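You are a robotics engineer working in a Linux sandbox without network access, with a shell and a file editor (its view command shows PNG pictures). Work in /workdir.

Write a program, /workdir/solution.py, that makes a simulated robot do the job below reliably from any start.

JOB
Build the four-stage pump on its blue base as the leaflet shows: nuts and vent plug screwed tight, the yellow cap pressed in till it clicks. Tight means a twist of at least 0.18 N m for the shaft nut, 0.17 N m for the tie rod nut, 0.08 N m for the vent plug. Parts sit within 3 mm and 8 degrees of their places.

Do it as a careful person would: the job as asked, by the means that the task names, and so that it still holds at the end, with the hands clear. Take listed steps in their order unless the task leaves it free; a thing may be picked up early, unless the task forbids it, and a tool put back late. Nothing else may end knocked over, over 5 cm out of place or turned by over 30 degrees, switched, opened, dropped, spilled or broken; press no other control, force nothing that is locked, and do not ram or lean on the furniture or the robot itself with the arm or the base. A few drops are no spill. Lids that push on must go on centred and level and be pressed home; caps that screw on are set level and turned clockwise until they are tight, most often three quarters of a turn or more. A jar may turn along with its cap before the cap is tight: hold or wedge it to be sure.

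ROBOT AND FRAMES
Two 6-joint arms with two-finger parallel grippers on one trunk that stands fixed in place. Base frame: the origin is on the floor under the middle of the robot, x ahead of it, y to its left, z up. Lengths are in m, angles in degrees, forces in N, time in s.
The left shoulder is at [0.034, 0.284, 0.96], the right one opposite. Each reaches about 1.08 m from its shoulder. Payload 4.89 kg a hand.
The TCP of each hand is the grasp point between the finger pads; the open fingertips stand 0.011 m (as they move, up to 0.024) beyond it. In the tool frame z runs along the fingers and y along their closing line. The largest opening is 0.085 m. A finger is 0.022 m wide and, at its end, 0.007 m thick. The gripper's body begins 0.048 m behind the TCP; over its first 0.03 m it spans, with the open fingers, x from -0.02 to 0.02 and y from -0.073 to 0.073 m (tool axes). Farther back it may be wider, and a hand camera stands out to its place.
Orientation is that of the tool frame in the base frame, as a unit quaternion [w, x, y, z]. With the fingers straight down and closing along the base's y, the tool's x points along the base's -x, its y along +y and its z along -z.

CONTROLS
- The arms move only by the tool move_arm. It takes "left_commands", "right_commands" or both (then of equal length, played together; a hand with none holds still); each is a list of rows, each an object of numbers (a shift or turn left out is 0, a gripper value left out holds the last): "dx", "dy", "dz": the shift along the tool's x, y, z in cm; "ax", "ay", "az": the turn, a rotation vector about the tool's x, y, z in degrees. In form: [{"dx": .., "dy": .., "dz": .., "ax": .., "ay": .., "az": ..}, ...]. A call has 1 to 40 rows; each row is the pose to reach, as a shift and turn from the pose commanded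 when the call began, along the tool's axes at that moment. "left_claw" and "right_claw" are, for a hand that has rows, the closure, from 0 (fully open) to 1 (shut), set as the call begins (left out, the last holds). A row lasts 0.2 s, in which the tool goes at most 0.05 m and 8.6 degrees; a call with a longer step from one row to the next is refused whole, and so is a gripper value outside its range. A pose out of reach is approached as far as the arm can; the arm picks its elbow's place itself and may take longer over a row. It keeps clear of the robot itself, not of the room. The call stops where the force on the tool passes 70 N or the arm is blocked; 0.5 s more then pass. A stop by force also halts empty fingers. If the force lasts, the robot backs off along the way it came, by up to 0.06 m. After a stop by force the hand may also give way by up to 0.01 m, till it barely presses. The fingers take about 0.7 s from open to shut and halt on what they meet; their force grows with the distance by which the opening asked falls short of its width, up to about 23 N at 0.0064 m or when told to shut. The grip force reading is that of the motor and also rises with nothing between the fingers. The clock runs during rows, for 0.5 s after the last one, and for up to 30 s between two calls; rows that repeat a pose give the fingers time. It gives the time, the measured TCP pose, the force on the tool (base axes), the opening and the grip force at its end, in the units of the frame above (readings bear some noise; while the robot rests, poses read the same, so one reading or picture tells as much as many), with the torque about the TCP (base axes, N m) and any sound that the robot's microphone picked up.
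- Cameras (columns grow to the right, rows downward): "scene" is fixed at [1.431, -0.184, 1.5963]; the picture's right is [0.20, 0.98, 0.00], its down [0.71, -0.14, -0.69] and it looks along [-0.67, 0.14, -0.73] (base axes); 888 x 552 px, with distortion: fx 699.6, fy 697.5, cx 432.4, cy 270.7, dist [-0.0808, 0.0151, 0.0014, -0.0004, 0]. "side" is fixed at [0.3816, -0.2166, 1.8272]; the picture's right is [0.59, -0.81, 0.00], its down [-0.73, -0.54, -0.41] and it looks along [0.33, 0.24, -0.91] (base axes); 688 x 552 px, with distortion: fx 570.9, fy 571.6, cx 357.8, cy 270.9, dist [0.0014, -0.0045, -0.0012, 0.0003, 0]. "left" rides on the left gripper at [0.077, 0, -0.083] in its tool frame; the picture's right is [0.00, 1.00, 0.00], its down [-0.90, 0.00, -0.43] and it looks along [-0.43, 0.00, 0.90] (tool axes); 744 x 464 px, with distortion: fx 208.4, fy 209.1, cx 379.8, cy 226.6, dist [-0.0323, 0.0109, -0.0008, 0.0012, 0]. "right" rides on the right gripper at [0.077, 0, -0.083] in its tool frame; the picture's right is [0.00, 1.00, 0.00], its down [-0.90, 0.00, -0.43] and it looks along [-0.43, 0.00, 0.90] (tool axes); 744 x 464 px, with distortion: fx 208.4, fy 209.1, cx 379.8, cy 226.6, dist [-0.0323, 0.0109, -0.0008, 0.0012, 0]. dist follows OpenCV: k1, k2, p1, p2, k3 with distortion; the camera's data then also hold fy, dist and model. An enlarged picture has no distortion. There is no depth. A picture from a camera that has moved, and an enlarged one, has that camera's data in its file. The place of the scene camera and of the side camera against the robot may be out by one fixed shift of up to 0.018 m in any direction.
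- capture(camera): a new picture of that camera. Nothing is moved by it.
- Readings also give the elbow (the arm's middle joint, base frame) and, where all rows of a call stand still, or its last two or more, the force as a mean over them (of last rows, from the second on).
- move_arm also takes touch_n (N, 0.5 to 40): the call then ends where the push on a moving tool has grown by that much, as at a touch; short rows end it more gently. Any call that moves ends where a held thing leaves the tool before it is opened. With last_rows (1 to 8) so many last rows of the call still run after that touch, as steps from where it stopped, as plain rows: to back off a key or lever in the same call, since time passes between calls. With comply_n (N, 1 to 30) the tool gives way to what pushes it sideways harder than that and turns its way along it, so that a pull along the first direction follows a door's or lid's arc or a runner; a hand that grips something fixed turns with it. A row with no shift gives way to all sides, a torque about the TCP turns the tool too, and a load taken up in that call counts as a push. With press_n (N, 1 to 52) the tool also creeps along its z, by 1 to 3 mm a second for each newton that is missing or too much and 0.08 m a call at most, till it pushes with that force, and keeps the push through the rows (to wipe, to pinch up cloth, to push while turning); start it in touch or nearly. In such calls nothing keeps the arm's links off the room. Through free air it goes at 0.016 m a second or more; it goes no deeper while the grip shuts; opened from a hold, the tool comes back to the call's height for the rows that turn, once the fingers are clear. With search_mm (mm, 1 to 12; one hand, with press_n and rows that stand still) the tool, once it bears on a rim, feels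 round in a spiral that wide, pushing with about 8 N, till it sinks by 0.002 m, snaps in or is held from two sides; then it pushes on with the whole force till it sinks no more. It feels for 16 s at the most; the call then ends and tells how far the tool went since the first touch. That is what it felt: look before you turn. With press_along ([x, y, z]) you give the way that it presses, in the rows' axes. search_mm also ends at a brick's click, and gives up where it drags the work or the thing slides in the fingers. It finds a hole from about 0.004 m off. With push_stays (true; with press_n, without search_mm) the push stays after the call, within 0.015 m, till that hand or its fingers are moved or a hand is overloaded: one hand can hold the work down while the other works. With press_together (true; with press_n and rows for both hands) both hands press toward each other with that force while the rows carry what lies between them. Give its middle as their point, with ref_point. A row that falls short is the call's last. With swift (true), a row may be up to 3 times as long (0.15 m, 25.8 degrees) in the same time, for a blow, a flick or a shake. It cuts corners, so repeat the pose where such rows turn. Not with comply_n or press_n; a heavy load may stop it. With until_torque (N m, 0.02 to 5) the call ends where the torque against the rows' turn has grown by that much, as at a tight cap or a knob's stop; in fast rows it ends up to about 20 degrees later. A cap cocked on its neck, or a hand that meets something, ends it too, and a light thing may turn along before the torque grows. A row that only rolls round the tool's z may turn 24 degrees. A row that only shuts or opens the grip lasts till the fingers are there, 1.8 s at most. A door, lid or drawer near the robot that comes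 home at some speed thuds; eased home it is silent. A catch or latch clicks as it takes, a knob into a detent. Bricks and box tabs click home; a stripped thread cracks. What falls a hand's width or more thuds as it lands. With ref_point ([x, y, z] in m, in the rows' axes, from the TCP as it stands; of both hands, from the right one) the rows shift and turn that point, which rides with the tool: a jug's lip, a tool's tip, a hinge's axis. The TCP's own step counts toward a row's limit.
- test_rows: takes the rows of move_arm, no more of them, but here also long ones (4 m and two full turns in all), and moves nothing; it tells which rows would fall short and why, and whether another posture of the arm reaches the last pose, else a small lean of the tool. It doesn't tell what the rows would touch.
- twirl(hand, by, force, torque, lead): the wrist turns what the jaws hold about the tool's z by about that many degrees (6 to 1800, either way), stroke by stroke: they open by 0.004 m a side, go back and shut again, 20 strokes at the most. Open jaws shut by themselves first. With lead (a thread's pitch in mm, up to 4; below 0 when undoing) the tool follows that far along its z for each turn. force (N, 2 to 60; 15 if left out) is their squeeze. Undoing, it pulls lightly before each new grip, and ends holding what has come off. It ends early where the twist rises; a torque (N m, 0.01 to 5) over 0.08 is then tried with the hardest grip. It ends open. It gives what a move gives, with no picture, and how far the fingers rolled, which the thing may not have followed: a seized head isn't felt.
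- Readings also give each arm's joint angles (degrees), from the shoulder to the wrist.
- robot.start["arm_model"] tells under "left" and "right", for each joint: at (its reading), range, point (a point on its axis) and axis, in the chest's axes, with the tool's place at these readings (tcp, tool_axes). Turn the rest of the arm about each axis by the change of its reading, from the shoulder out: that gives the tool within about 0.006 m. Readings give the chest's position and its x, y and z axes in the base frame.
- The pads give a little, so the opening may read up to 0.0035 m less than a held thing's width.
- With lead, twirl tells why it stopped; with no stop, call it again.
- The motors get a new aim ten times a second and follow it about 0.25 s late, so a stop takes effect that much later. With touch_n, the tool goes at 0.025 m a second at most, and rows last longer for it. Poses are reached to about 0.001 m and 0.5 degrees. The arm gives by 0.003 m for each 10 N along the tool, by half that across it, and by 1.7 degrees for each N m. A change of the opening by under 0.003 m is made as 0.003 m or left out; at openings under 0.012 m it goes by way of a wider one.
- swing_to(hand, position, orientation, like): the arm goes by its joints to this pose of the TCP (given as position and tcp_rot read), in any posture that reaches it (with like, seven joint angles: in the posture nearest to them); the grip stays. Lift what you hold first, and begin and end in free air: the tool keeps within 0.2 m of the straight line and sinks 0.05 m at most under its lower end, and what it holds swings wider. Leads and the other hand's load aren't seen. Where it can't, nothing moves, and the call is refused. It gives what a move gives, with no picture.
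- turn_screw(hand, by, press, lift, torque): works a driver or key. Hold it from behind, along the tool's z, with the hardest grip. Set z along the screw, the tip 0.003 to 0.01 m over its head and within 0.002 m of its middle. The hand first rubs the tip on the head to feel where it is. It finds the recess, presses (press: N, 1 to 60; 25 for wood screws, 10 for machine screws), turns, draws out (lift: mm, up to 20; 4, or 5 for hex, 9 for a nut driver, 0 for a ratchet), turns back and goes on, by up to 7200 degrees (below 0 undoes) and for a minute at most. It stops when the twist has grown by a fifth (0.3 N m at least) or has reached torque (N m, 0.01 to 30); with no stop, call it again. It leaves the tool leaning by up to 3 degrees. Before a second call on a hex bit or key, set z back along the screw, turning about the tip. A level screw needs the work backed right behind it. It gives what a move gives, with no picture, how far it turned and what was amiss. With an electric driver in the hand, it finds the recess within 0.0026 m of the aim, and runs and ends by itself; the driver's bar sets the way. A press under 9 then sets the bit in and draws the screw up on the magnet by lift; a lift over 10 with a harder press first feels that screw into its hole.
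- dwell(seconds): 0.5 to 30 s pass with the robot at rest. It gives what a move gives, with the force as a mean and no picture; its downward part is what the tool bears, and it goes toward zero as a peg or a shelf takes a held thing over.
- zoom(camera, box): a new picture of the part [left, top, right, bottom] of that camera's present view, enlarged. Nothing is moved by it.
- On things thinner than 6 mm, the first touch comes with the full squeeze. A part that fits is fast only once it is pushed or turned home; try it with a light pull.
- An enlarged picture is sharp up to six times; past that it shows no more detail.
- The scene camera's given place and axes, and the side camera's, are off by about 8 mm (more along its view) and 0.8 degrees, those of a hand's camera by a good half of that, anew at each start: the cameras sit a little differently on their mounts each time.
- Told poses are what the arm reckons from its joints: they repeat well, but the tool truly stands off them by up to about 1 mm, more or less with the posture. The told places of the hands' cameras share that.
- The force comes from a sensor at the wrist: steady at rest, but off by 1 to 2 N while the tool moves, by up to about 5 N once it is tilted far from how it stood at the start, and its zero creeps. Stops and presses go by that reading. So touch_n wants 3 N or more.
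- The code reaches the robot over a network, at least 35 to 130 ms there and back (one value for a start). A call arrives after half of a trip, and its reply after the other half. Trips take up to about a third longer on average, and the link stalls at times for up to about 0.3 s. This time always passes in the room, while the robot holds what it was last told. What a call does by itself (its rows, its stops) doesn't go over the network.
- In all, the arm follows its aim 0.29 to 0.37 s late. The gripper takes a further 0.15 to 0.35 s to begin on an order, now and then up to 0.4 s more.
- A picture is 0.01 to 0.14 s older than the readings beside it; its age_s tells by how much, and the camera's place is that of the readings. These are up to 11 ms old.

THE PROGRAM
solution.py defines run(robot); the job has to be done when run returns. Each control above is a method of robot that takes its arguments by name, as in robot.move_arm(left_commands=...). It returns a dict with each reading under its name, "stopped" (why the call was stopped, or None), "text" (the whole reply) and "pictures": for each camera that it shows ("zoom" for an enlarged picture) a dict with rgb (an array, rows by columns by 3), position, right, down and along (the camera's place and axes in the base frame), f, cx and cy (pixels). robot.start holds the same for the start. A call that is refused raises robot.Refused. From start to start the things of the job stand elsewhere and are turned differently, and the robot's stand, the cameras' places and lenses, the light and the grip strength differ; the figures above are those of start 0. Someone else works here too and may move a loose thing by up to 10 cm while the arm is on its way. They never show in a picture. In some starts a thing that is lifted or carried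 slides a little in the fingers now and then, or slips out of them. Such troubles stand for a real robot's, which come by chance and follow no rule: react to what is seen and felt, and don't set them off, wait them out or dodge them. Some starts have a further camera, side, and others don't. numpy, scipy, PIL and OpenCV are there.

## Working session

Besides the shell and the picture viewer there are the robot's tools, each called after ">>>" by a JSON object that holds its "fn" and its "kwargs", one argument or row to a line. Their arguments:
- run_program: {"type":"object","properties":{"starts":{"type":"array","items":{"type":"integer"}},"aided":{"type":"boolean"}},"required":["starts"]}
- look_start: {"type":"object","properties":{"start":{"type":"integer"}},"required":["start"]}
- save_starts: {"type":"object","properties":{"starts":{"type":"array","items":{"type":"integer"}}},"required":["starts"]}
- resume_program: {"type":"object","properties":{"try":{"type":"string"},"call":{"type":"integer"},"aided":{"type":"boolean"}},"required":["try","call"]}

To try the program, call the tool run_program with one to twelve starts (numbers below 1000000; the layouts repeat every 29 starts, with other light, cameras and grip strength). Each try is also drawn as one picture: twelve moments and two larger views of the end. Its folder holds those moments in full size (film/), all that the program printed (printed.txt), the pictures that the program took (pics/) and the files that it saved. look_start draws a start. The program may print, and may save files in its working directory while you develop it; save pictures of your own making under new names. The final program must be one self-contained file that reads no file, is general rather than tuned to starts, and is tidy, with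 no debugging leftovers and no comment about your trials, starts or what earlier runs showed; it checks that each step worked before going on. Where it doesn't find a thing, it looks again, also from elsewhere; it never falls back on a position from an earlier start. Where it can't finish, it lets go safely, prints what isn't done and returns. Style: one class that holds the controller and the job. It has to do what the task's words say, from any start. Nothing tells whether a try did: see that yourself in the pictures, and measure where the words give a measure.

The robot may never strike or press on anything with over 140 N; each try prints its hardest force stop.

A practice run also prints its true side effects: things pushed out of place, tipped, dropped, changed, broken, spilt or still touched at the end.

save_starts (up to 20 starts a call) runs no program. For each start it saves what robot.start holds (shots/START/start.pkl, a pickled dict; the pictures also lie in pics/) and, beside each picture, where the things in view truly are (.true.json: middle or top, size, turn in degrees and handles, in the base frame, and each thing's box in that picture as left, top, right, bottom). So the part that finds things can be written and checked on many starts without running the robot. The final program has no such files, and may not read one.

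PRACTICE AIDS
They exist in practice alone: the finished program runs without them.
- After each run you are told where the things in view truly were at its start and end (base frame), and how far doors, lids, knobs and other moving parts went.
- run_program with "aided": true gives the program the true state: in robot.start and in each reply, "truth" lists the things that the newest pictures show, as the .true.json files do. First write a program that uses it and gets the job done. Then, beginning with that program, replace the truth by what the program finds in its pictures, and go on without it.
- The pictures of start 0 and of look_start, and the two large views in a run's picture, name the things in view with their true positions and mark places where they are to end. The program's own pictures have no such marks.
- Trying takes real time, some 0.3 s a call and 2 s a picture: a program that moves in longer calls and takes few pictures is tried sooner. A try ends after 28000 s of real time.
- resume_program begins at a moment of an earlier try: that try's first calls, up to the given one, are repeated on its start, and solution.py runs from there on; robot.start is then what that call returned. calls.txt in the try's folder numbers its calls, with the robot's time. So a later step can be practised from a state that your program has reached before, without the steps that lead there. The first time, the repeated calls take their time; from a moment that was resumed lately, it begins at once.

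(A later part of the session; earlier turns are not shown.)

View /tmp/m.png

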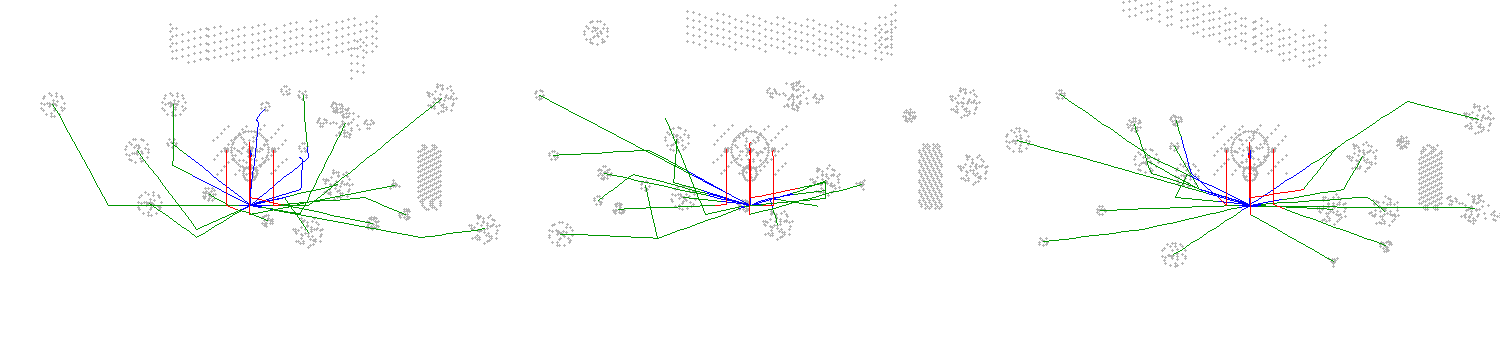

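```bash
cd /workdir && ls -la . src dev | head -100 && wc -l src/*.py && cat src/a_head.py src/a_kinds.py src/b_body.py
```

```text
.:
total 116
drwxr-xr-x  8 agent agent  4096 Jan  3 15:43 .
drwxr-xr-x 22 root  root   4096 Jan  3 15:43 ..
drwxr-xr-x  2 agent agent  4096 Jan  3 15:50 dev
drwxr-xr-x  2 agent agent  4096 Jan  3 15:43 pics
drwxr-xr-x 61 agent agent  4096 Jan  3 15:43 runs
drwxr-xr-x 22 agent agent  4096 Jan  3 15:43 shots
-rw-r--r--  1 agent agent 82032 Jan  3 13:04 solution.py
drwxr-xr-x  2 agent agent  4096 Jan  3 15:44 src
drwxr-xr-x  3 agent agent  4096 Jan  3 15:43 start0

dev:
total 216
drwxr-xr-x 2 agent agent  4096 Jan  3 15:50 .
drwxr-xr-x 8 agent agent  4096 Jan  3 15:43 ..
-rw-r--r-- 1 agent agent  2648 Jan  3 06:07 ba0.py
-rw-r--r-- 1 agent agent 30003 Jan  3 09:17 d_job_013.txt
-rw-r--r-- 1 agent agent 10038 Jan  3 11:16 e1.py
-rw-r--r-- 1 agent agent  4198 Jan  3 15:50 e2.py
-rwxr-xr-x 1 agent agent   477 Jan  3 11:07 ev.sh
-rw-r--r-- 1 agent agent  1818 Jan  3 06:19 ev1.py
-rw-r--r-- 1 agent agent   742 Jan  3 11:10 ev10.py
-rw-r--r-- 1 agent agent   746 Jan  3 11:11 ev11.py
-rw-r--r-- 1 agent agent  1717 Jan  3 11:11 ev12.py
-rw-r--r-- 1 agent agent  1203 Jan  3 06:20 ev2.py
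-rw-r--r-- 1 agent agent  2048 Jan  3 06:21 ev3.py
-rw-r--r-- 1 agent agent   830 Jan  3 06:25 ev4.py
-rw-r--r-- 1 agent agent  1806 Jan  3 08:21 ev5.py
-rw-r--r-- 1 agent agent  1849 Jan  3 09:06 ev6.py
-rw-r--r-- 1 agent agent  1186 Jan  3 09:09 ev7.py
-rw-r--r-- 1 agent agent   578 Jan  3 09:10 ev8.py
-rw-r--r-- 1 agent agent  1580 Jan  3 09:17 ev9.py
-rw-r--r-- 1 agent agent  2427 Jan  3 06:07 exp1.py
-rw-r--r-- 1 agent agent  1561 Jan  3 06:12 exp2.py
-rw-r--r-- 1 agent agent  1606 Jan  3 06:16 exp3.py
-rw-r--r-- 1 agent agent  2779 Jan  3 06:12 lib0.py
-rw-r--r-- 1 agent agent   621 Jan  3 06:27 make.py
-rw-r--r-- 1 agent agent   348 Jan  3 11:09 mm.py
-rw-r--r-- 1 agent agent  1660 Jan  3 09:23 mock.py
-rw-r--r-- 1 agent agent   744 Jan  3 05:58 mont.py
-rw-r--r-- 1 agent agent  2721 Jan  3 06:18 prof.py
-rw-r--r-- 1 agent agent  1216 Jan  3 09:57 pv.py
-rw-r--r-- 1 agent agent  1350 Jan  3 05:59 reach.py
-rw-r--r-- 1 agent agent   832 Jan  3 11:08 slips.py
-rw-r--r-- 1 agent agent   128 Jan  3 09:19 sub.py
-rw-r--r-- 1 agent agent   543 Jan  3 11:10 t1.py
-rw-r--r-- 1 agent agent   393 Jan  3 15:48 t2.py
-rw-r--r-- 1 agent agent  1517 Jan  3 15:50 t3.py
-rw-r--r-- 1 agent agent  5529 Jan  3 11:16 tail.py
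-rw-r--r-- 1 agent agent   792 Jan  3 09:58 tq.py
-rw-r--r-- 1 agent agent   449 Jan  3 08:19 unwrap.py
-rw-r--r-- 1 agent agent  1207 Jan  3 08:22 x1.py
-rw-r--r-- 1 agent agent  1450 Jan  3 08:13 x2.py
-rw-r--r-- 1 agent agent  2464 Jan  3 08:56 x3.py
-rw-r--r-- 1 agent agent  1304 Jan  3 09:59 x4.py
-rw-r--r-- 1 agent agent  1066 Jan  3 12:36 x5.py

src:
total 88
drwxr-xr-x 2 agent agent  4096 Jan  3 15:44 .
drwxr-xr-x 8 agent agent  4096 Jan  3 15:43 ..
-rw-r--r-- 1 agent agent  3277 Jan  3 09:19 a_head.py
-rw-r--r-- 1 agent agent  7877 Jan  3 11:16 a_kinds.py
-rw-r--r-- 1 agent agent  6360 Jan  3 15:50 b_body.py
-rw-r--r-- 1 agent agent 14067 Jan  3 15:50 c_view.py
-rw-r--r-- 1 agent agent 44144 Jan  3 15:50 d_job.py
  104 src/a_head.py
  185 src/a_kinds.py
  130 src/b_body.py
  254 src/c_view.py
  840 src/d_job.py
 1513 total
"""Builds the four-stage pump: four times impeller, sleeve and chamber, then the shaft nut, the
discharge head, two tie rod nuts, the vent plug and the cap.

Lengths are in millimetres and angles in degrees; only the calls to the robot convert them.
A pose is a 4 x 4 matrix. A part's frame has its origin under the part's middle and z along its axis.
"""
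import contextlib
import itertools
from dataclasses import dataclass
from functools import cached_property, partial
from typing import NamedTuple

import cv2
import numpy as np
from numpy.linalg import inv, norm
from scipy.ndimage import binary_fill_holes, binary_opening, maximum_filter1d
from scipy.optimize import least_squares
from scipy.spatial.transform import Rotation

HANDS = ("left", "right")
SIDE = {"left": 1, "right": -1}
UP = np.array([0.0, 0.0, 1.0])
BENCH = 740.0


# Poses

def pose(position=(0, 0, 0), turn=(0, 0, 0)):
    """The pose with this position and rotation vector."""
    matrix = np.eye(4)
    matrix[:3, :3] = cv2.Rodrigues(np.radians(np.asarray(turn, float)))[0]
    matrix[:3, 3] = position
    return matrix


def upright(position, yaw=0.0):
    return pose(position, (0, 0, yaw))


def shifted(matrix, shift):
    moved = matrix.copy()
    moved[:3, 3] += shift
    return moved


def turned(matrix, yaw):
    """The pose, turned round the vertical through its origin."""
    return upright(matrix[:3, 3], yaw) @ shifted(matrix, -matrix[:3, 3])


def apply(matrix, points):
    return np.asarray(points, float) @ matrix[:3, :3].T + matrix[:3, 3]


def turn_of(matrix):
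    return Rotation.from_matrix(matrix[:3, :3]).as_rotvec(degrees=True)


def tool_pose(x, y, z, yaw, lean):
    """The tool with its fingers down. A positive lean swings them ahead, away from the camera's side."""
    return upright((x, y, z), yaw) @ pose(turn=(0, 180 - lean, 0))


def coordinates(tool):
    """The arguments of tool_pose that give this pose."""
    return np.append(tool[:3, 3], (yaw_of(tool), lean_of(tool)))


def yaw_of(matrix):
    return np.degrees(np.arctan2(-matrix[0, 1], matrix[1, 1]))


def lean_of(tool):
    return np.degrees(np.arctan2(-tool[2, 0], -tool[2, 2]))


def tilt_of(matrix):
    return np.degrees(np.arccos(np.clip(matrix[2, 2], -1, 1)))


def wrapped(angle):
    return (angle + 180) % 360 - 180


def apart(a, b):
    """The level distance between two poses."""
    return float(norm(a[:2, 3] - b[:2, 3]))


def ring(radius, height, centre=(0, 0), count=48):
    """Points on a level circle: each row holds a position and the tangent there."""
    angle = (np.arange(count) + 0.5) * 2 * np.pi / count
    cos, sin, zero = np.cos(angle), np.sin(angle), np.zeros(count)
    return np.c_[centre[0] + radius * cos, centre[1] + radius * sin, zero + height, -sin, cos, zero]


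def flanks(radius, bottom, top, centre, eye):
    """Points on the two outlines of an upright cylinder as the eye sees it, in the form of ring."""
    sight = eye - (centre[0], centre[1], top)
    across = np.cross(sight, UP)
    count = int((top - bottom) * norm(across) / norm(sight) / 1.2)
    across *= radius / norm(across)
    return np.reshape([(*(centre[:2] + side * across[:2]), z, *UP)
                       for side in (1, -1) for z in np.linspace(bottom, top, count + 2)[1:-1]], (-1, 6))
# The parts

class Drum(NamedTuple):
    """An upright cylinder."""
    radius: float
    bottom: float
    top: float
    centre: tuple = (0, 0)

    def points(self):
        """Points on its side and its top."""
        rings = [(self.radius, z) for z in np.linspace(self.top, self.bottom, int(self.top - self.bottom) // 7 + 2)]
        rings += [(radius, self.top) for radius in np.arange(self.radius - 6, 0, -6.0)]
        return np.vstack([ring(radius, z, self.centre, int(radius) + 5)[:, :3] for radius, z in rings])

    def hides(self, points, eye):
        """Whether the line from each point to the eye passes through the drum."""
        sight, offset = eye - points, points[:, :2] - self.centre
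        ends = (np.array([[self.bottom + 0.3], [self.top - 0.3]]) - points[:, 2]) / (sight[:, 2] + 1e-9)
        first, last = np.sort(np.clip(ends, 0, 1), axis=0)
        nearest = np.clip(-np.sum(offset * sight[:, :2], axis=1) / np.sum(sight[:, :2] ** 2, axis=1), first, last)
        return (last > first) & (np.hypot(*(offset + nearest[:, None] * sight[:, :2]).T) < self.radius - 0.3)


def unhidden(edges, drums, eye):
    """The edge points whose line of sight passes through none of the drums."""
    return edges[~np.any([drum.hides(edges[:, :3], eye) for drum in drums], axis=0)]


@dataclass(frozen=True)
class Kind:
    """The look and the measures of one kind of part."""
    name: str
    colour: str
    grip: float   # height of the fingertips over the part's foot when it is held
    face: tuple   # (radius, height) of a ring on the top face that shows the colour
    drums: tuple  # what the part is made up of, the gripped drum first
    rims: tuple   # its round edges, as arguments of ring

    @property
    def radius(self):
        return self.drums[0].radius

    @property
    def height(self):
        return max(drum.top for drum in self.drums)

    @property
    def waist(self):
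        """The height of the gripped drum's middle."""
        return (self.drums[0].bottom + self.drums[0].top) / 2

    @property
    def extent(self):
        return max(drum.radius + np.hypot(*drum.centre) for drum in self.drums)

    @cached_property
    def points(self):
        return np.vstack([drum.points() for drum in self.drums])

    def lying(self, middle, yaw, tilt):
        """The pose with the gripped drum's middle at this point, tipped over toward the yaw."""
        return upright(middle, yaw) @ pose(turn=(0, tilt, 0)) @ pose((0, 0, -self.waist))

    def edges(self, eye):
        """The edges that show from the eye, both in the part's frame."""
        edges = [ring(*rim) for rim in self.rims] + [flanks(*drum, eye) for drum in self.drums]
        return unhidden(np.vstack(edges), self.drums, eye)


@dataclass(eq=False)
class Part:
    kind: Kind
    pose: np.ndarray
    score: float = 1.0  # how well the pictures bear it out
    sure: bool = True   # whether its kind and its attitude are beyond doubt
    level: float = 0.0  # how far over the bench it lies

    @property
    def middle(self):
        return apply(self.pose, (0, 0, self.kind.waist))

    @property
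    def points(self):
        return apply(self.pose, self.kind.points)

    @property
    def standing(self):
        return tilt_of(self.pose) < 10

    @property
    def flat(self):
        """Whether it lies on a face rather than on its side."""
        return abs(tilt_of(self.pose) - 90) > 50

    @property
    def bottom(self):
        return self.points[:, 2].min()

    def overlaps(self, other):
        return norm((self.middle - other.middle)[:2]) < 0.8 * (self.kind.radius + other.kind.radius)

    def rest_on(self, bench):
        """Sets the pose to rights: at its level over the bench, and quite upright if it stands."""
        if self.standing:
            self.pose = upright(self.middle, yaw_of(self.pose))
        self.pose = shifted(self.pose, (bench + self.level - self.bottom) * UP)


@dataclass(frozen=True)
class Step:
    """The fitting of one part."""
    kind: Kind
    seat: tuple          # where its foot ends, in the base's frame
    entry: float         # the height of its foot as it begins to go on or in
    rest: float = 0.0    # how far over the seat it comes to rest until it is screwed or pressed
    pitch: float = 0.0
    torque: float = 0.0  # N m


# The base's frame has its origin on the bench under the shaft, and the inlet toward -x.
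PLATE = (48.0, 72.0, 10.0)
RODS = ((0, 47), (0, -47))
ROD_TOP = 174.0
SHAFT_TOP = 144.0
HEAD_SEAT = 126.0
BODY = Drum(37, 10, 38)
INLET = Drum(14, 10, 38, (-48, 0))
POSTS = (Drum(5, 44, 127), Drum(4, 128, SHAFT_TOP), *(Drum(3, 25, ROD_TOP, rod) for rod in RODS))
BASE_POINTS = np.vstack([np.mgrid[-1:1:14j, -1:1:21j, 1:2].reshape(3, -1).T * PLATE]
                        + [drum.points() for drum in (BODY, INLET, *POSTS)])
VENT = Drum(8, 30, 40, (-18.7, 0))
PORT = Drum(13, 30, 38, (14.3, 0))
LUG_POINTS = np.vstack([Drum(12, 22, 30, rod).points() for rod in RODS])

IMPELLER = Kind("impeller", "yellow", 1.0, (18, 7.3), (Drum(23.5, 0, 7.3), Drum(8, 7, 11)),
                ((23.4, 0), (23.6, 7.5), (12, 7.7), (8, 10.7), (5.5, 0)))
SLEEVE = Kind("sleeve", "black", 1.2, (6.8, 11), (Drum(8.5, 0, 11),), ((8.5, 0), (8.5, 11)))
CHAMBER = Kind("chamber", "grey", 9.0, (24.5, 25), (Drum(30, 0, 22), Drum(26, 21, 25)),
               ((30, 0), (30, 22), (11, 25), (27.3, 0)))
SHAFT_NUT = Kind("shaft nut", "grey", 5.5, (9, 14), (Drum(13, 4, 14), Drum(8, 0, 5)),
                 ((13.1, 4), (13.1, 14), (5.1, 14), (8, 0), (5.1, 0)))
HEAD = Kind("discharge head", "blue", 10.0, (26, 30),
            (Drum(30, 0, 30), VENT, PORT, *(Drum(9, 22, 30, rod) for rod in RODS)),
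            ((30, 0), (30, 29.7), (8, 40, VENT.centre), (13, 38, PORT.centre),
             *((radius, 30, rod, 24) for rod in RODS for radius in (4.5, 9))))
ROD_NUT = Kind("tie rod nut", "yellow", 3.0, (7.5, 14), (Drum(11, 4, 14), Drum(7, 0, 5)),
               ((11, 4), (11, 14), (4.1, 14), (7, 0), (4.1, 0)))
PLUG = Kind("vent plug", "red", 9.0, (6, 19), (Drum(10, 7, 19), Drum(4, 0, 8)),
            ((10, 7), (10, 18), (9.05, 19), (3.3, 0)))
CAP = Kind("cap", "yellow", 7.0, (7, 15), (Drum(12, 6, 15), Drum(8, 0, 7)),
           ((12, 6), (12, 14), (11.05, 15), (7.5, 0)))
KINDS = (CHAMBER, HEAD, IMPELLER, SHAFT_NUT, CAP, ROD_NUT, PLUG, SLEEVE)

TIES = tuple(Step(ROD_NUT, (*rod, HEAD_SEAT + 30), ROD_TOP, 6.0, 1.0, 0.17) for rod in RODS)
STEPS = (
    *(Step(kind, (0, 0, height + 22 * stage), SHAFT_TOP) for stage in range(4)
      for kind, height in ((IMPELLER, 42.0), (SLEEVE, 53.0), (CHAMBER, 38.0))),
    Step(SHAFT_NUT, (0, 0, 130.0), SHAFT_TOP, 7.0, 1.25, 0.18),
    Step(HEAD, (0, 0, HEAD_SEAT), ROD_TOP - 22),
    *TIES,
    Step(PLUG, (*VENT.centre, HEAD_SEAT + VENT.top - 6.4), HEAD_SEAT + VENT.top, 3.0, 1.0, 0.08),
    Step(CAP, (*PORT.centre, HEAD_SEAT + PORT.top - 6), HEAD_SEAT + PORT.top, 1.5),
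)


def plate_edges(eye):
    """The outline of the base's plate."""
    x, y, z = PLATE
    corners = np.array([(x, -y, z - 2), (x, y, z - 2), (-x, y, z - 2), (-x, -y, z - 2)])
    edges = []
    for a, b in zip(corners, np.roll(corners, -1, axis=0)):
        side = np.c_[np.linspace(a, b, 26)[1:-1], np.tile((b - a) / norm(b - a), (24, 1))]
        if np.cross(b - a, UP) @ (eye - a) > 0:
            side[:, 2] = 2
        edges.append(side)
    return np.vstack(edges)


def base_edges(fitted, eye):
    """The edges of the plate, the seat, the shaft and the tie rods that the fitted parts leave in view."""
    rings = [ring(26, 40, count=96), ring(3, SHAFT_TOP, count=24)] + [ring(2.2, ROD_TOP, rod, 24) for rod in RODS]
    drums = [Drum(part.kind.radius, z, z + part.kind.height, (x, y))
             for part in fitted for x, y, z in [part.pose[:3, 3]]]
    return unhidden(np.vstack([plate_edges(eye)] + rings + [flanks(*post, eye) for post in POSTS]), [BODY] + drums, eye)
# The arms

YAWS = range(-130, 131, 10)
LEANS = (0, 2, 4, 7, 10, 14, 18, 22, 26, 30, 34, 38, 42)


def fingertip(gap):
    """How far the fingertips stand beyond the TCP; they swing on links of 57.5 mm."""
    return np.sqrt(57.5 ** 2 - (gap / 2 - 5.7) ** 2) - 33


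def grasp(kind, yaw, lean):
    """The tool's pose in the frame of the part that it holds. Leaning pads grip near their lower corner."""
    offset = np.clip(0.37 * lean, -8, 8)
    height = kind.grip + (11 - abs(offset)) * np.sin(np.radians(abs(lean)))
    return tool_pose(0, 0, height, yaw, lean) @ pose((-offset, 0, -fingertip(2 * kind.radius)))


def pinch(part, yaw, lean):
    """The tool's pose on a part in any attitude. The pads reach just past its middle, with their lower corner
    clear of what it lies on."""
    depth, angle = part.kind.radius / 5, np.radians(lean)
    room = part.middle[2] - part.bottom - 1 - depth * np.cos(angle)
    offset = np.sign(lean) * np.clip(11 - room / max(abs(np.sin(angle)), 0.01), 0, 8)
    return tool_pose(*part.middle, yaw, lean) @ pose((-offset, 0, depth - fingertip(2 * part.kind.radius)))


def rightings(part):
    """Ways to take a fallen part, each with the hand's lean that stands it up or, from upside down, on its side."""
    heading, tilt = np.degrees(np.arctan2(part.pose[1, 2], part.pose[0, 2])), tilt_of(part.pose)
    turn = min(tilt, 90) if tilt < 98 else tilt - 90
    for yaw in range(0, 360, 20) if tilt > 170 else [heading]:
        for low in np.linspace(-52, 38 - turn, 1 + int(90 - turn) // 10):
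            yield pinch(part, yaw, low), low + turn
            yield pinch(part, yaw + 180, low + turn), low


def liftings(part):
    """Ways to take a fallen part that leave it as it lies, in the form of rightings."""
    yaws = range(0, 360, 15) if part.flat else {round(yaw_of(take)) for take, _ in rightings(part)}
    for lean, yaw in itertools.product((0, 10, -10, 20, -20, 30, -30, 40, -40), yaws):
        yield pinch(part, yaw, lean), lean


def handlings(part):
    """All ways to take a part and set it down elsewhere, in the form of rightings, the best first."""
    if not part.standing:
        return itertools.chain(rightings(part), liftings(part))
    holds = [(0, lean) for lean in LEANS] + [(shift, lean) for lean in (0, -10, -20, -30, -40) for shift in (0, 5, -5)]
    return ((part.pose @ grasp(part.kind, yaw, lean) @ pose((shift, 0, 0)), lean)
            for shift, lean in holds for yaw in range(0, 360, 10))


def placing(goal, held):
    """The tool's pose that brings a part to the goal; held is the part's pose in the tool's frame."""
    tool = tool_pose(*coordinates(goal @ inv(held)))
    return shifted(tool, (goal - tool @ held)[:3, 3])


def arm_line(hand, tool):
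    """The arm's joints from the wrist back to the elbow, and by how much it could still stretch."""
    shoulder = np.array([60, 420 * SIDE[hand], 960])
    wrist = apply(tool, (0, 0, -242))
    x, y, _ = wrist - shoulder
    pan = np.arctan2(y, x) + SIDE[hand] * np.arcsin(134 / np.hypot(x, y))
    across = np.array([-np.sin(pan), np.cos(pan), 0])
    ahead = np.cross(tool[:3, 2], across)
    ahead /= norm(ahead)
    knuckle = wrist - 100 * ahead
    forearm = knuckle + 134 * SIDE[hand] * across
    span = norm(forearm - shoulder)
    along = (forearm - shoulder) / span
    upper = min(425, (span ** 2 + 425 ** 2 - 392 ** 2) / (2 * span))
    elbow = shoulder + upper * along + np.sqrt(425 ** 2 - upper ** 2) * np.cross(along, across)
    return (wrist, knuckle - 20 * ahead, forearm, elbow), 811 - span


def within_reach(hand, tool):
    """The pose, drawn toward the shoulder if the arm would fall short of it."""
    while True:
        joints, spare = arm_line(hand, tool)
        if spare >= 0:
            return tool
        back = (joints[3] - joints[2]) * (1, 1, 0)
        tool = shifted(tool, back * (0.5 - spare) / norm(back))


def hand_boxes(gap):
    """Boxes round the hand, in the tool's frame. Those of a finger stand for its mirror image too."""
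    half, tip = gap / 2, fingertip(gap)
    return [
        ((-11, half, tip - 40), (11, half + 8, tip)),        # pad
        ((-14, half, tip - 45), (14, half + 18, tip - 24)),  # finger
        ((-20, half, -78), (20, half + 31, tip - 44)),       # its links
        ((-20, -64, -95), (20, 64, -48)),                    # palm
        ((-58, -22, -125), (100, 22, -76)),                  # camera and its counterpart
        ((-38, -38, -250), (38, 38, -78)),                   # wrist
    ]


def clearance(hand, tool, gap, obstacles, load=None):
    """The room between obstacle points and the hand, its arm and its load (points in the tool's frame)."""
    local = (obstacles - tool[:3, 3]) @ tool[:3, :3]
    local[:, 1] = np.abs(local[:, 1])
    local = local[(np.abs(local[:, 0] - 20) < 100) & (local[:, 1] < 95) & (local[:, 2] < 60)]
    room = min(np.maximum(low - local, local - high).max(axis=1).min(initial=20)
               for low, high in np.array(hand_boxes(gap)))
    if load is not None:
        load = apply(tool, load)
        middle = load[:, :2].mean(axis=0)
        beside = norm(obstacles[:, :2] - middle, axis=1) - norm(load[:, :2] - middle, axis=1).max()
        room = min(room, np.maximum(beside, load[:, 2].min() - obstacles[:, 2]).min())
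    for a, b in itertools.pairwise(arm_line(hand, tool)[0]):
        tall = obstacles[obstacles[:, 2] > min(a[2], b[2]) - 72]
        share = np.clip((tall - a) @ (b - a) / np.sum((b - a) ** 2), 0, 1)
        room = min(room, norm(tall - a - np.outer(share, b - a), axis=1).min(initial=100) - 52)
    return room


def roomy(hand, tools, kind, play, obstacles, rise, needed):
    """Those of the poses that the hand, open by the play round a part, can take with the needed room
    and leave by the rise, the roomiest first."""
    rated = []
    for tool in tools:
        if abs(yaw_of(tool)) < max(YAWS) + 5 and all(arm_line(hand, shifted(tool, z * UP))[1] > 0 for z in (rise, 0)):
            tips = apply(tool, [(x, 0, fingertip(2 * kind.radius)) for x in (-11, 11)])[:, 2].min()
            room = min(clearance(hand, tool, 2 * kind.radius + play, obstacles[obstacles[:, 2] > tips + 0.5]), 8)
            if room > needed:
                rated.append((room - abs(yaw_of(tool)) / 200, tool))
    return [tool for _, tool in sorted(rated, key=lambda rating: -rating[0])]
```

```bash
cd /workdir && cat src/c_view.py
```

```text
# Pictures

def sample(image, pixels):
    columns, rows = np.moveaxis(pixels.astype(np.float32), -1, 0)
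    return cv2.remap(image, columns, rows, cv2.INTER_LINEAR) if rows.size else rows


class View:
    """One picture without distortion, and what can be measured in it."""

    def __init__(self, picture, mount, tool, gap):
        self.image = cv2.GaussianBlur(picture["rgb"].astype(np.float32), (0, 0), 0.8)
        self.focal = picture["f"]
        self.centre = np.array([picture["cx"], picture["cy"]])
        self.size = np.array(self.image.shape[1::-1])
        axes = Rotation.from_matrix(np.transpose([picture[axis] for axis in ("right", "down", "along")]))
        self.told = pose(1000 * np.array(picture["position"]), axes.as_rotvec(degrees=True))
        self.mount, self.tool, self.gap = mount, tool, gap

    @property
    def camera(self):
        return self.told @ self.mount

    @property
    def eye(self):
        return self.camera[:3, 3]

    def project(self, points):
        local = (points - self.eye) @ self.camera[:3, :3]
        return self.focal * local[..., :2] / np.maximum(local[..., 2:], 1) + self.centre

    def ground(self, pixel, height):
        ray = self.camera[:3, :3] @ np.append((pixel - self.centre) / self.focal, 1)
        return self.eye + ray * (height - self.eye[2]) / min(ray[2], -0.2)

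    @cached_property
    def open(self):
        """A mask of what the fingers leave in view."""
        mask = np.pad(np.ones(self.size[::-1] - 6, np.float32), 3)
        for box, side in itertools.product(hand_boxes(self.gap)[:3], (1, -1)):
            corners = self.project(apply(self.tool, np.array(list(itertools.product(*zip(*box)))) * (1, side, 1)))
            cv2.fillConvexPoly(mask, cv2.convexHull(corners.astype(np.int32)), 0)
        return mask

    def shows(self, points):
        return sample(self.open, self.project(points)[None])[0] > 0.5

    @cached_property
    def colours(self):
        """A mask for each colour. Colours are judged against the green mat, which cancels the light."""
        log = np.log(self.image + 6)
        few = log[::4, ::4].reshape(-1, 3)
        green = (2 * few[:, 1] - few[:, 0] - few[:, 2] > 0.2) & (few[:, 1] > few[:, [0, 2]].max(axis=1))
        log -= np.median(few[green] if green.any() else few, axis=0)
        red, light, blue = log[..., 0] - log[..., 1], log[..., 1], log[..., 2] - log[..., 1]
        plain = (red < 0.6) & (blue > 0.03) & (blue - red < 0.25)
        masks = {
            "mat": (np.abs(red) < 0.12) & (np.abs(blue) < 0.14) & (light > -0.8),
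            "yellow": (red > 0.1) & (red < 0.95) & (blue < -0.1) & (red - blue > 0.33) & (light > -1.0),
            "red": (red > 0.65) & (blue > -0.1),
            "blue": blue - red > 0.3,
            "black": (light < -0.5) & (red > 0.08) & plain,
            "grey": (light > -0.45) & (red > 0.12) & plain,
        }
        return {name: mask * self.open for name, mask in masks.items()}

    def share(self, colour, points):
        """The share of these points, as far as they are in view, that show the colour."""
        return float(sample(self.colours[colour], self.project(points)[None]).sum()
                     / max(self.shows(points).sum(), len(points) / 2))

    def contrast(self, pixels, normals, reach):
        """Edge strength (0 to 1) along each normal, at every pixel from -reach to reach."""
        along = pixels[:, None] + normals[:, None] * np.arange(-reach - 1, reach + 2)[:, None]
        profile = sample(self.image, along)
        level = cv2.blur(profile.mean(axis=2), (9, 1)) + 25
        step = norm(profile[:, 2:] - profile[:, :-2], axis=2) / level[:, 1:-1]
        step *= np.all((along[:, 1:-1] > 2) & (along[:, 1:-1] < self.size - 3), axis=2)
        return step / (step + 0.2)

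    def fit_part(self, kind, start, spans):
        found, support = fit_edges([self], kind.edges, start, spans)
        return Part(kind, found, support * self.likeness(kind, found))

    def follow(self, part, span):
        """The part, moved on the level by up to the span until it lies on its edges in the picture."""
        level = pose((0, 0, part.kind.waist), -turn_of(part.pose))
        spin = 0 if part.flat and part.kind is not HEAD else span
        return Part(part.kind, *fit_edges([self], part.kind.edges, part.pose, (span, span, 0, 0, 0, spin), level))

    def confirms(self, part):
        """Whether a part's face shows its colour. The largest parts shine, but their edges cannot be mistaken."""
        kind = part.kind
        return kind in (CHAMBER, HEAD) or self.share(kind.colour, apply(part.pose, ring(*kind.face)[:, :3])) > 0.3

    def likeness(self, kind, where):
        """How well the colours suit a part at this pose (0 to 1): its face, its middle and its surroundings."""
        def share(radius, height):
            return self.share(kind.colour, apply(where, ring(radius, height)[:, :3]))

        face = min(1.0, share(*kind.face) / (0.55 if kind is HEAD else 0.8))
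        alone = min(1.0, 2 * (1 - share(kind.radius + 3, kind.face[1])))
        if kind in (ROD_NUT, SHAFT_NUT, CAP):
            middle, around = (sample(self.image, self.project(apply(where, ring(radius, kind.face[1])[:, :3]))[None])
                              for radius in (1.5, kind.face[0]))
            bored = np.percentile(middle[..., 1], 20) < 0.75 * np.median(around[..., 1])
            face *= bored != (kind is CAP)
        return face * alone

    def blobs(self, colour, radius, height):
        """The middles of patches of a colour that are about this wide, on the level plane at this height."""
        corners = [self.ground(self.size * corner, height)[:2] for corner in ((0, 0), (0, 1), (1, 0), (1, 1))]
        low, high = np.maximum(np.min(corners, 0), (450, -900)), np.minimum(np.max(corners, 0), (1300, 900))
        cell = radius / 6
        if np.any(high - low < 2 * cell):
            return []
        points = np.stack(np.meshgrid(*map(np.arange, low, high, (cell, cell)), [height]), -1)[:, :, 0]
        distance = np.hypot(*np.mgrid[-12:13, -12:13])
        inner, outer = distance <= 6, (distance > 9) & (distance <= 12)
        mask = sample(self.colours[colour], self.project(points))
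        response = cv2.filter2D(mask, -1, inner / inner.sum() - outer / outer.sum())
        response = cv2.GaussianBlur(response, (0, 0), 1.5)
        return points[(response > 0.33) & (response == cv2.dilate(response, np.ones((9, 9))))]

    def find_base(self, bench, fitted):
        """The pose of the base and its score."""
        fits = [(None, 0.0)]
        for blob, yaw in itertools.product(self.blobs("blue", 65, bench + 12), range(0, 180, 20)):
            found, _ = fit_edges([self], plate_edges, upright((*blob[:2], bench), yaw), (30, 30, 0, 0, 0, 11))
            found, score = fit_edges([self], partial(base_edges, fitted), found, (3, 3, 0, 0, 0, 2))
            inlet = np.array([(-57, y, 33) for y in range(-6, 7)])
            found = max((found, found @ upright((0, 0, 0), 180)), key=lambda base: max(
                self.share("yellow", apply(base, inlet + (x, 0, 0))) for x in range(-4, 5)) + 0.1 * base[0, 0])
            if self.shows(apply(found, ring(70, 10)[:, :3])).mean() > 0.85:
                fits.append((found, score))
        return max(fits, key=lambda fit: fit[1])

    def covers(self, drums, where, point):
        """Whether the line of sight to the point passes through a thing of these drums at this pose."""
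        point, eye = apply(inv(where), [point + 0.3 * (point - self.eye), self.eye])
        return not len(unhidden(point[None], drums, eye))

    def find_parts(self, bench, kinds=KINDS):
        """The parts that stand upright on the mat."""
        found = []
        for kind in kinds:
            for blob in self.blobs(kind.colour, kind.radius, bench + 0.8 * kind.face[1]):
                if any(self.covers(part.kind.drums, part.pose, blob) for part in found):
                    continue
                if self.share("mat", blob + ring(kind.radius + 16, 0)[:, :3]) < 0.2:
                    continue
                foot, span = (*blob[:2], bench), 3 + kind.radius / 5
                if kind is HEAD:
                    part = max((self.fit_part(kind, upright(foot, yaw), (14, 14, 0, 0, 0, 16))
                                for yaw in range(0, 360, 30)), key=lambda fit: fit.score)
                else:
                    part = self.fit_part(kind, upright(foot), (span, span, 0, 0, 0, 0))
                if part.score > 0.45 and self.shows(apply(part.pose, ring(kind.radius, kind.face[1])[:, :3])).mean() > 0.8:
                    found.append(part)
        return found


def fit_edges(views, model, start, spans, pivot=np.eye(4)):
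    """Lays a model's edges on those of the pictures.

    model gives the edges that show from an eye; spans tells how far to search in x, y, z and about x, y, z
    of the pivot, a pose in the model's frame. Returns the pose and the share of the edge points that found an edge.
    """
    free = np.flatnonzero(spans)
    spans = np.array(spans, float)[free]
    shown = [(view, model(apply(inv(start), view.eye))) for view in views]
    shown = [(view, edges[view.shows(apply(start, edges[:, :3]))]) for view, edges in shown]
    shown = [(view, edges) for view, edges in shown if len(edges) >= 16]
    if not shown:
        return start, 0.0
    tolerance = np.concatenate([np.maximum(1.2, 0.45 * view.focal / norm(
        apply(start, edges[:, :3]) - view.eye, axis=1)) for view, edges in shown])
    rows = np.arange(len(tolerance))

    def moved(matrix, amounts):
        change = np.zeros(6)
        change[free] = amounts
        return matrix @ pivot @ pose(change[:3], change[3:]) @ inv(pivot)

    def linearised(matrix):
        """How far each edge point moves across its edge for each free unit, and a probe of the pictures there."""
        slopes, lines = [], []
        for view, edges in shown:
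            pixels = view.project(apply(matrix, edges[:, :3]))
            tangents = view.project(apply(matrix, edges[:, :3] + 0.1 * edges[:, 3:])) - pixels
            normals = tangents[:, ::-1] * (1, -1) / (norm(tangents, axis=1, keepdims=True) + 1e-9)
            nudged = np.array([apply(moved(matrix, nudge), edges[:, :3]) for nudge in 0.1 * np.eye(len(free))])
            slopes.append(10 * np.sum((view.project(nudged) - pixels) * normals, axis=2).T)
            lines.append((view, pixels, normals))
        return np.vstack(slopes), lambda reach: np.vstack([View.contrast(*line, reach) for line in lines])

    found, slack = start, np.inf
    count = {1: 41, 2: 25, 3: 15, 4: 9}.get(len(free), 5)
    while slack >= 1.2:
        slope, probe = linearised(found)
        sweep = np.abs(slope) @ spans
        reach, slack = int(sweep.max()) + 2, float(np.median(sweep)) / (count - 1)
        strength = cv2.dilate(probe(reach), np.ones((1, 2 * int(slack / 2) + 1)))
        strength = cv2.GaussianBlur(strength, (0, 1), max(0.5, slack / 2))
        grid = np.stack(np.meshgrid(*[np.linspace(-s, s, count) for s in spans]), -1).reshape(-1, len(free))
        found = moved(found, grid[strength[rows, np.rint(grid @ slope.T).astype(int) + reach].sum(axis=1).argmax()])
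        spans = spans * min(0.6, 3.5 / (count - 1))
    reach = int(2 * tolerance.max()) + 2
    offsets = np.arange(1 - reach, reach)
    for _ in range(4):
        slope, probe = linearised(found)
        strength = probe(reach)
        before, middle, after = strength[:, :-2], strength[:, 1:-1], strength[:, 2:]
        peaks = middle * (middle >= before) * (middle > after)
        best = (peaks * np.exp(-0.25 * (offsets / tolerance[:, None]) ** 2)).argmax(axis=1)
        a, b, c = before[rows, best], middle[rows, best], after[rows, best]
        miss = offsets[best] + np.clip(0.5 * (c - a) / np.maximum(2 * b - a - c, 1e-6), -0.5, 0.5)
        weight = np.minimum(peaks[rows, best], 0.5) / (1 + (miss / tolerance) ** 2)
        weighted = slope * weight[:, None]
        found = moved(found, np.linalg.solve(weighted.T @ weighted + 0.05 * np.eye(len(free)),
                                             weighted.T @ (miss * weight)))
    return found, float(np.mean((peaks[rows, best] > 0.25) & (np.abs(miss) < tolerance)))


def best_fits(views, kind, starts, stages, pivot):
    """Fits a part from several starts and through the spans of each stage, in which the worse half drops out."""
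    for spans in stages:
        parts = sorted((Part(kind, *fit_edges(views, kind.edges, start, spans, pivot)) for start in starts),
                       key=lambda part: -part.score)
        starts = [part.pose for part in parts[:1 + len(parts) // 2]]
    return parts


def identify(views, kind, point, bench):
    """The part that lies near the point in any attitude, or None, from pictures taken from several sides."""
    def belief(part):
        return part.score - 0.012 * abs(part.bottom - bench) if part.bottom > bench - 2.3 else 0.0

    def merit(part):
        """A plain face fits a detailed one too, so the attitude that explains more edges is preferred."""
        return belief(part) * np.cbrt(sum(len(kind.edges(apply(inv(part.pose), view.eye))) for view in views))

    if kind is HEAD:
        attitudes = [(yaw, 0) for yaw in range(0, 360, 10)]
    else:
        tilts = np.linspace(0, 180, 9 if kind.radius > 20 else 5)
        attitudes = [(yaw, tilt) for tilt in tilts if tilt <= 90 or kind is not SLEEVE
                     for yaw in np.linspace(0, 360, 1 + int(18 * np.sin(np.radians(tilt))), endpoint=False)]
    starts = [Part(kind, kind.lying(point, *attitude)) for attitude in attitudes]
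    starts = [shifted(start.pose, (bench + 4 - start.bottom) * UP) for start in starts]
    span, spin = 6 + kind.radius / 2.5, 6 * (kind is HEAD)
    stages = (span, span, span, 0, 0, 0), (2.5, 2.5, 2.5, 18, 18, spin), (1.5, 1.5, 1.5, 7, 7, spin)
    parts = best_fits(views, kind, starts, stages, pose((0, 0, kind.waist)))
    return max((part for part in parts if belief(part) > 0.57), key=merit, default=None)
```

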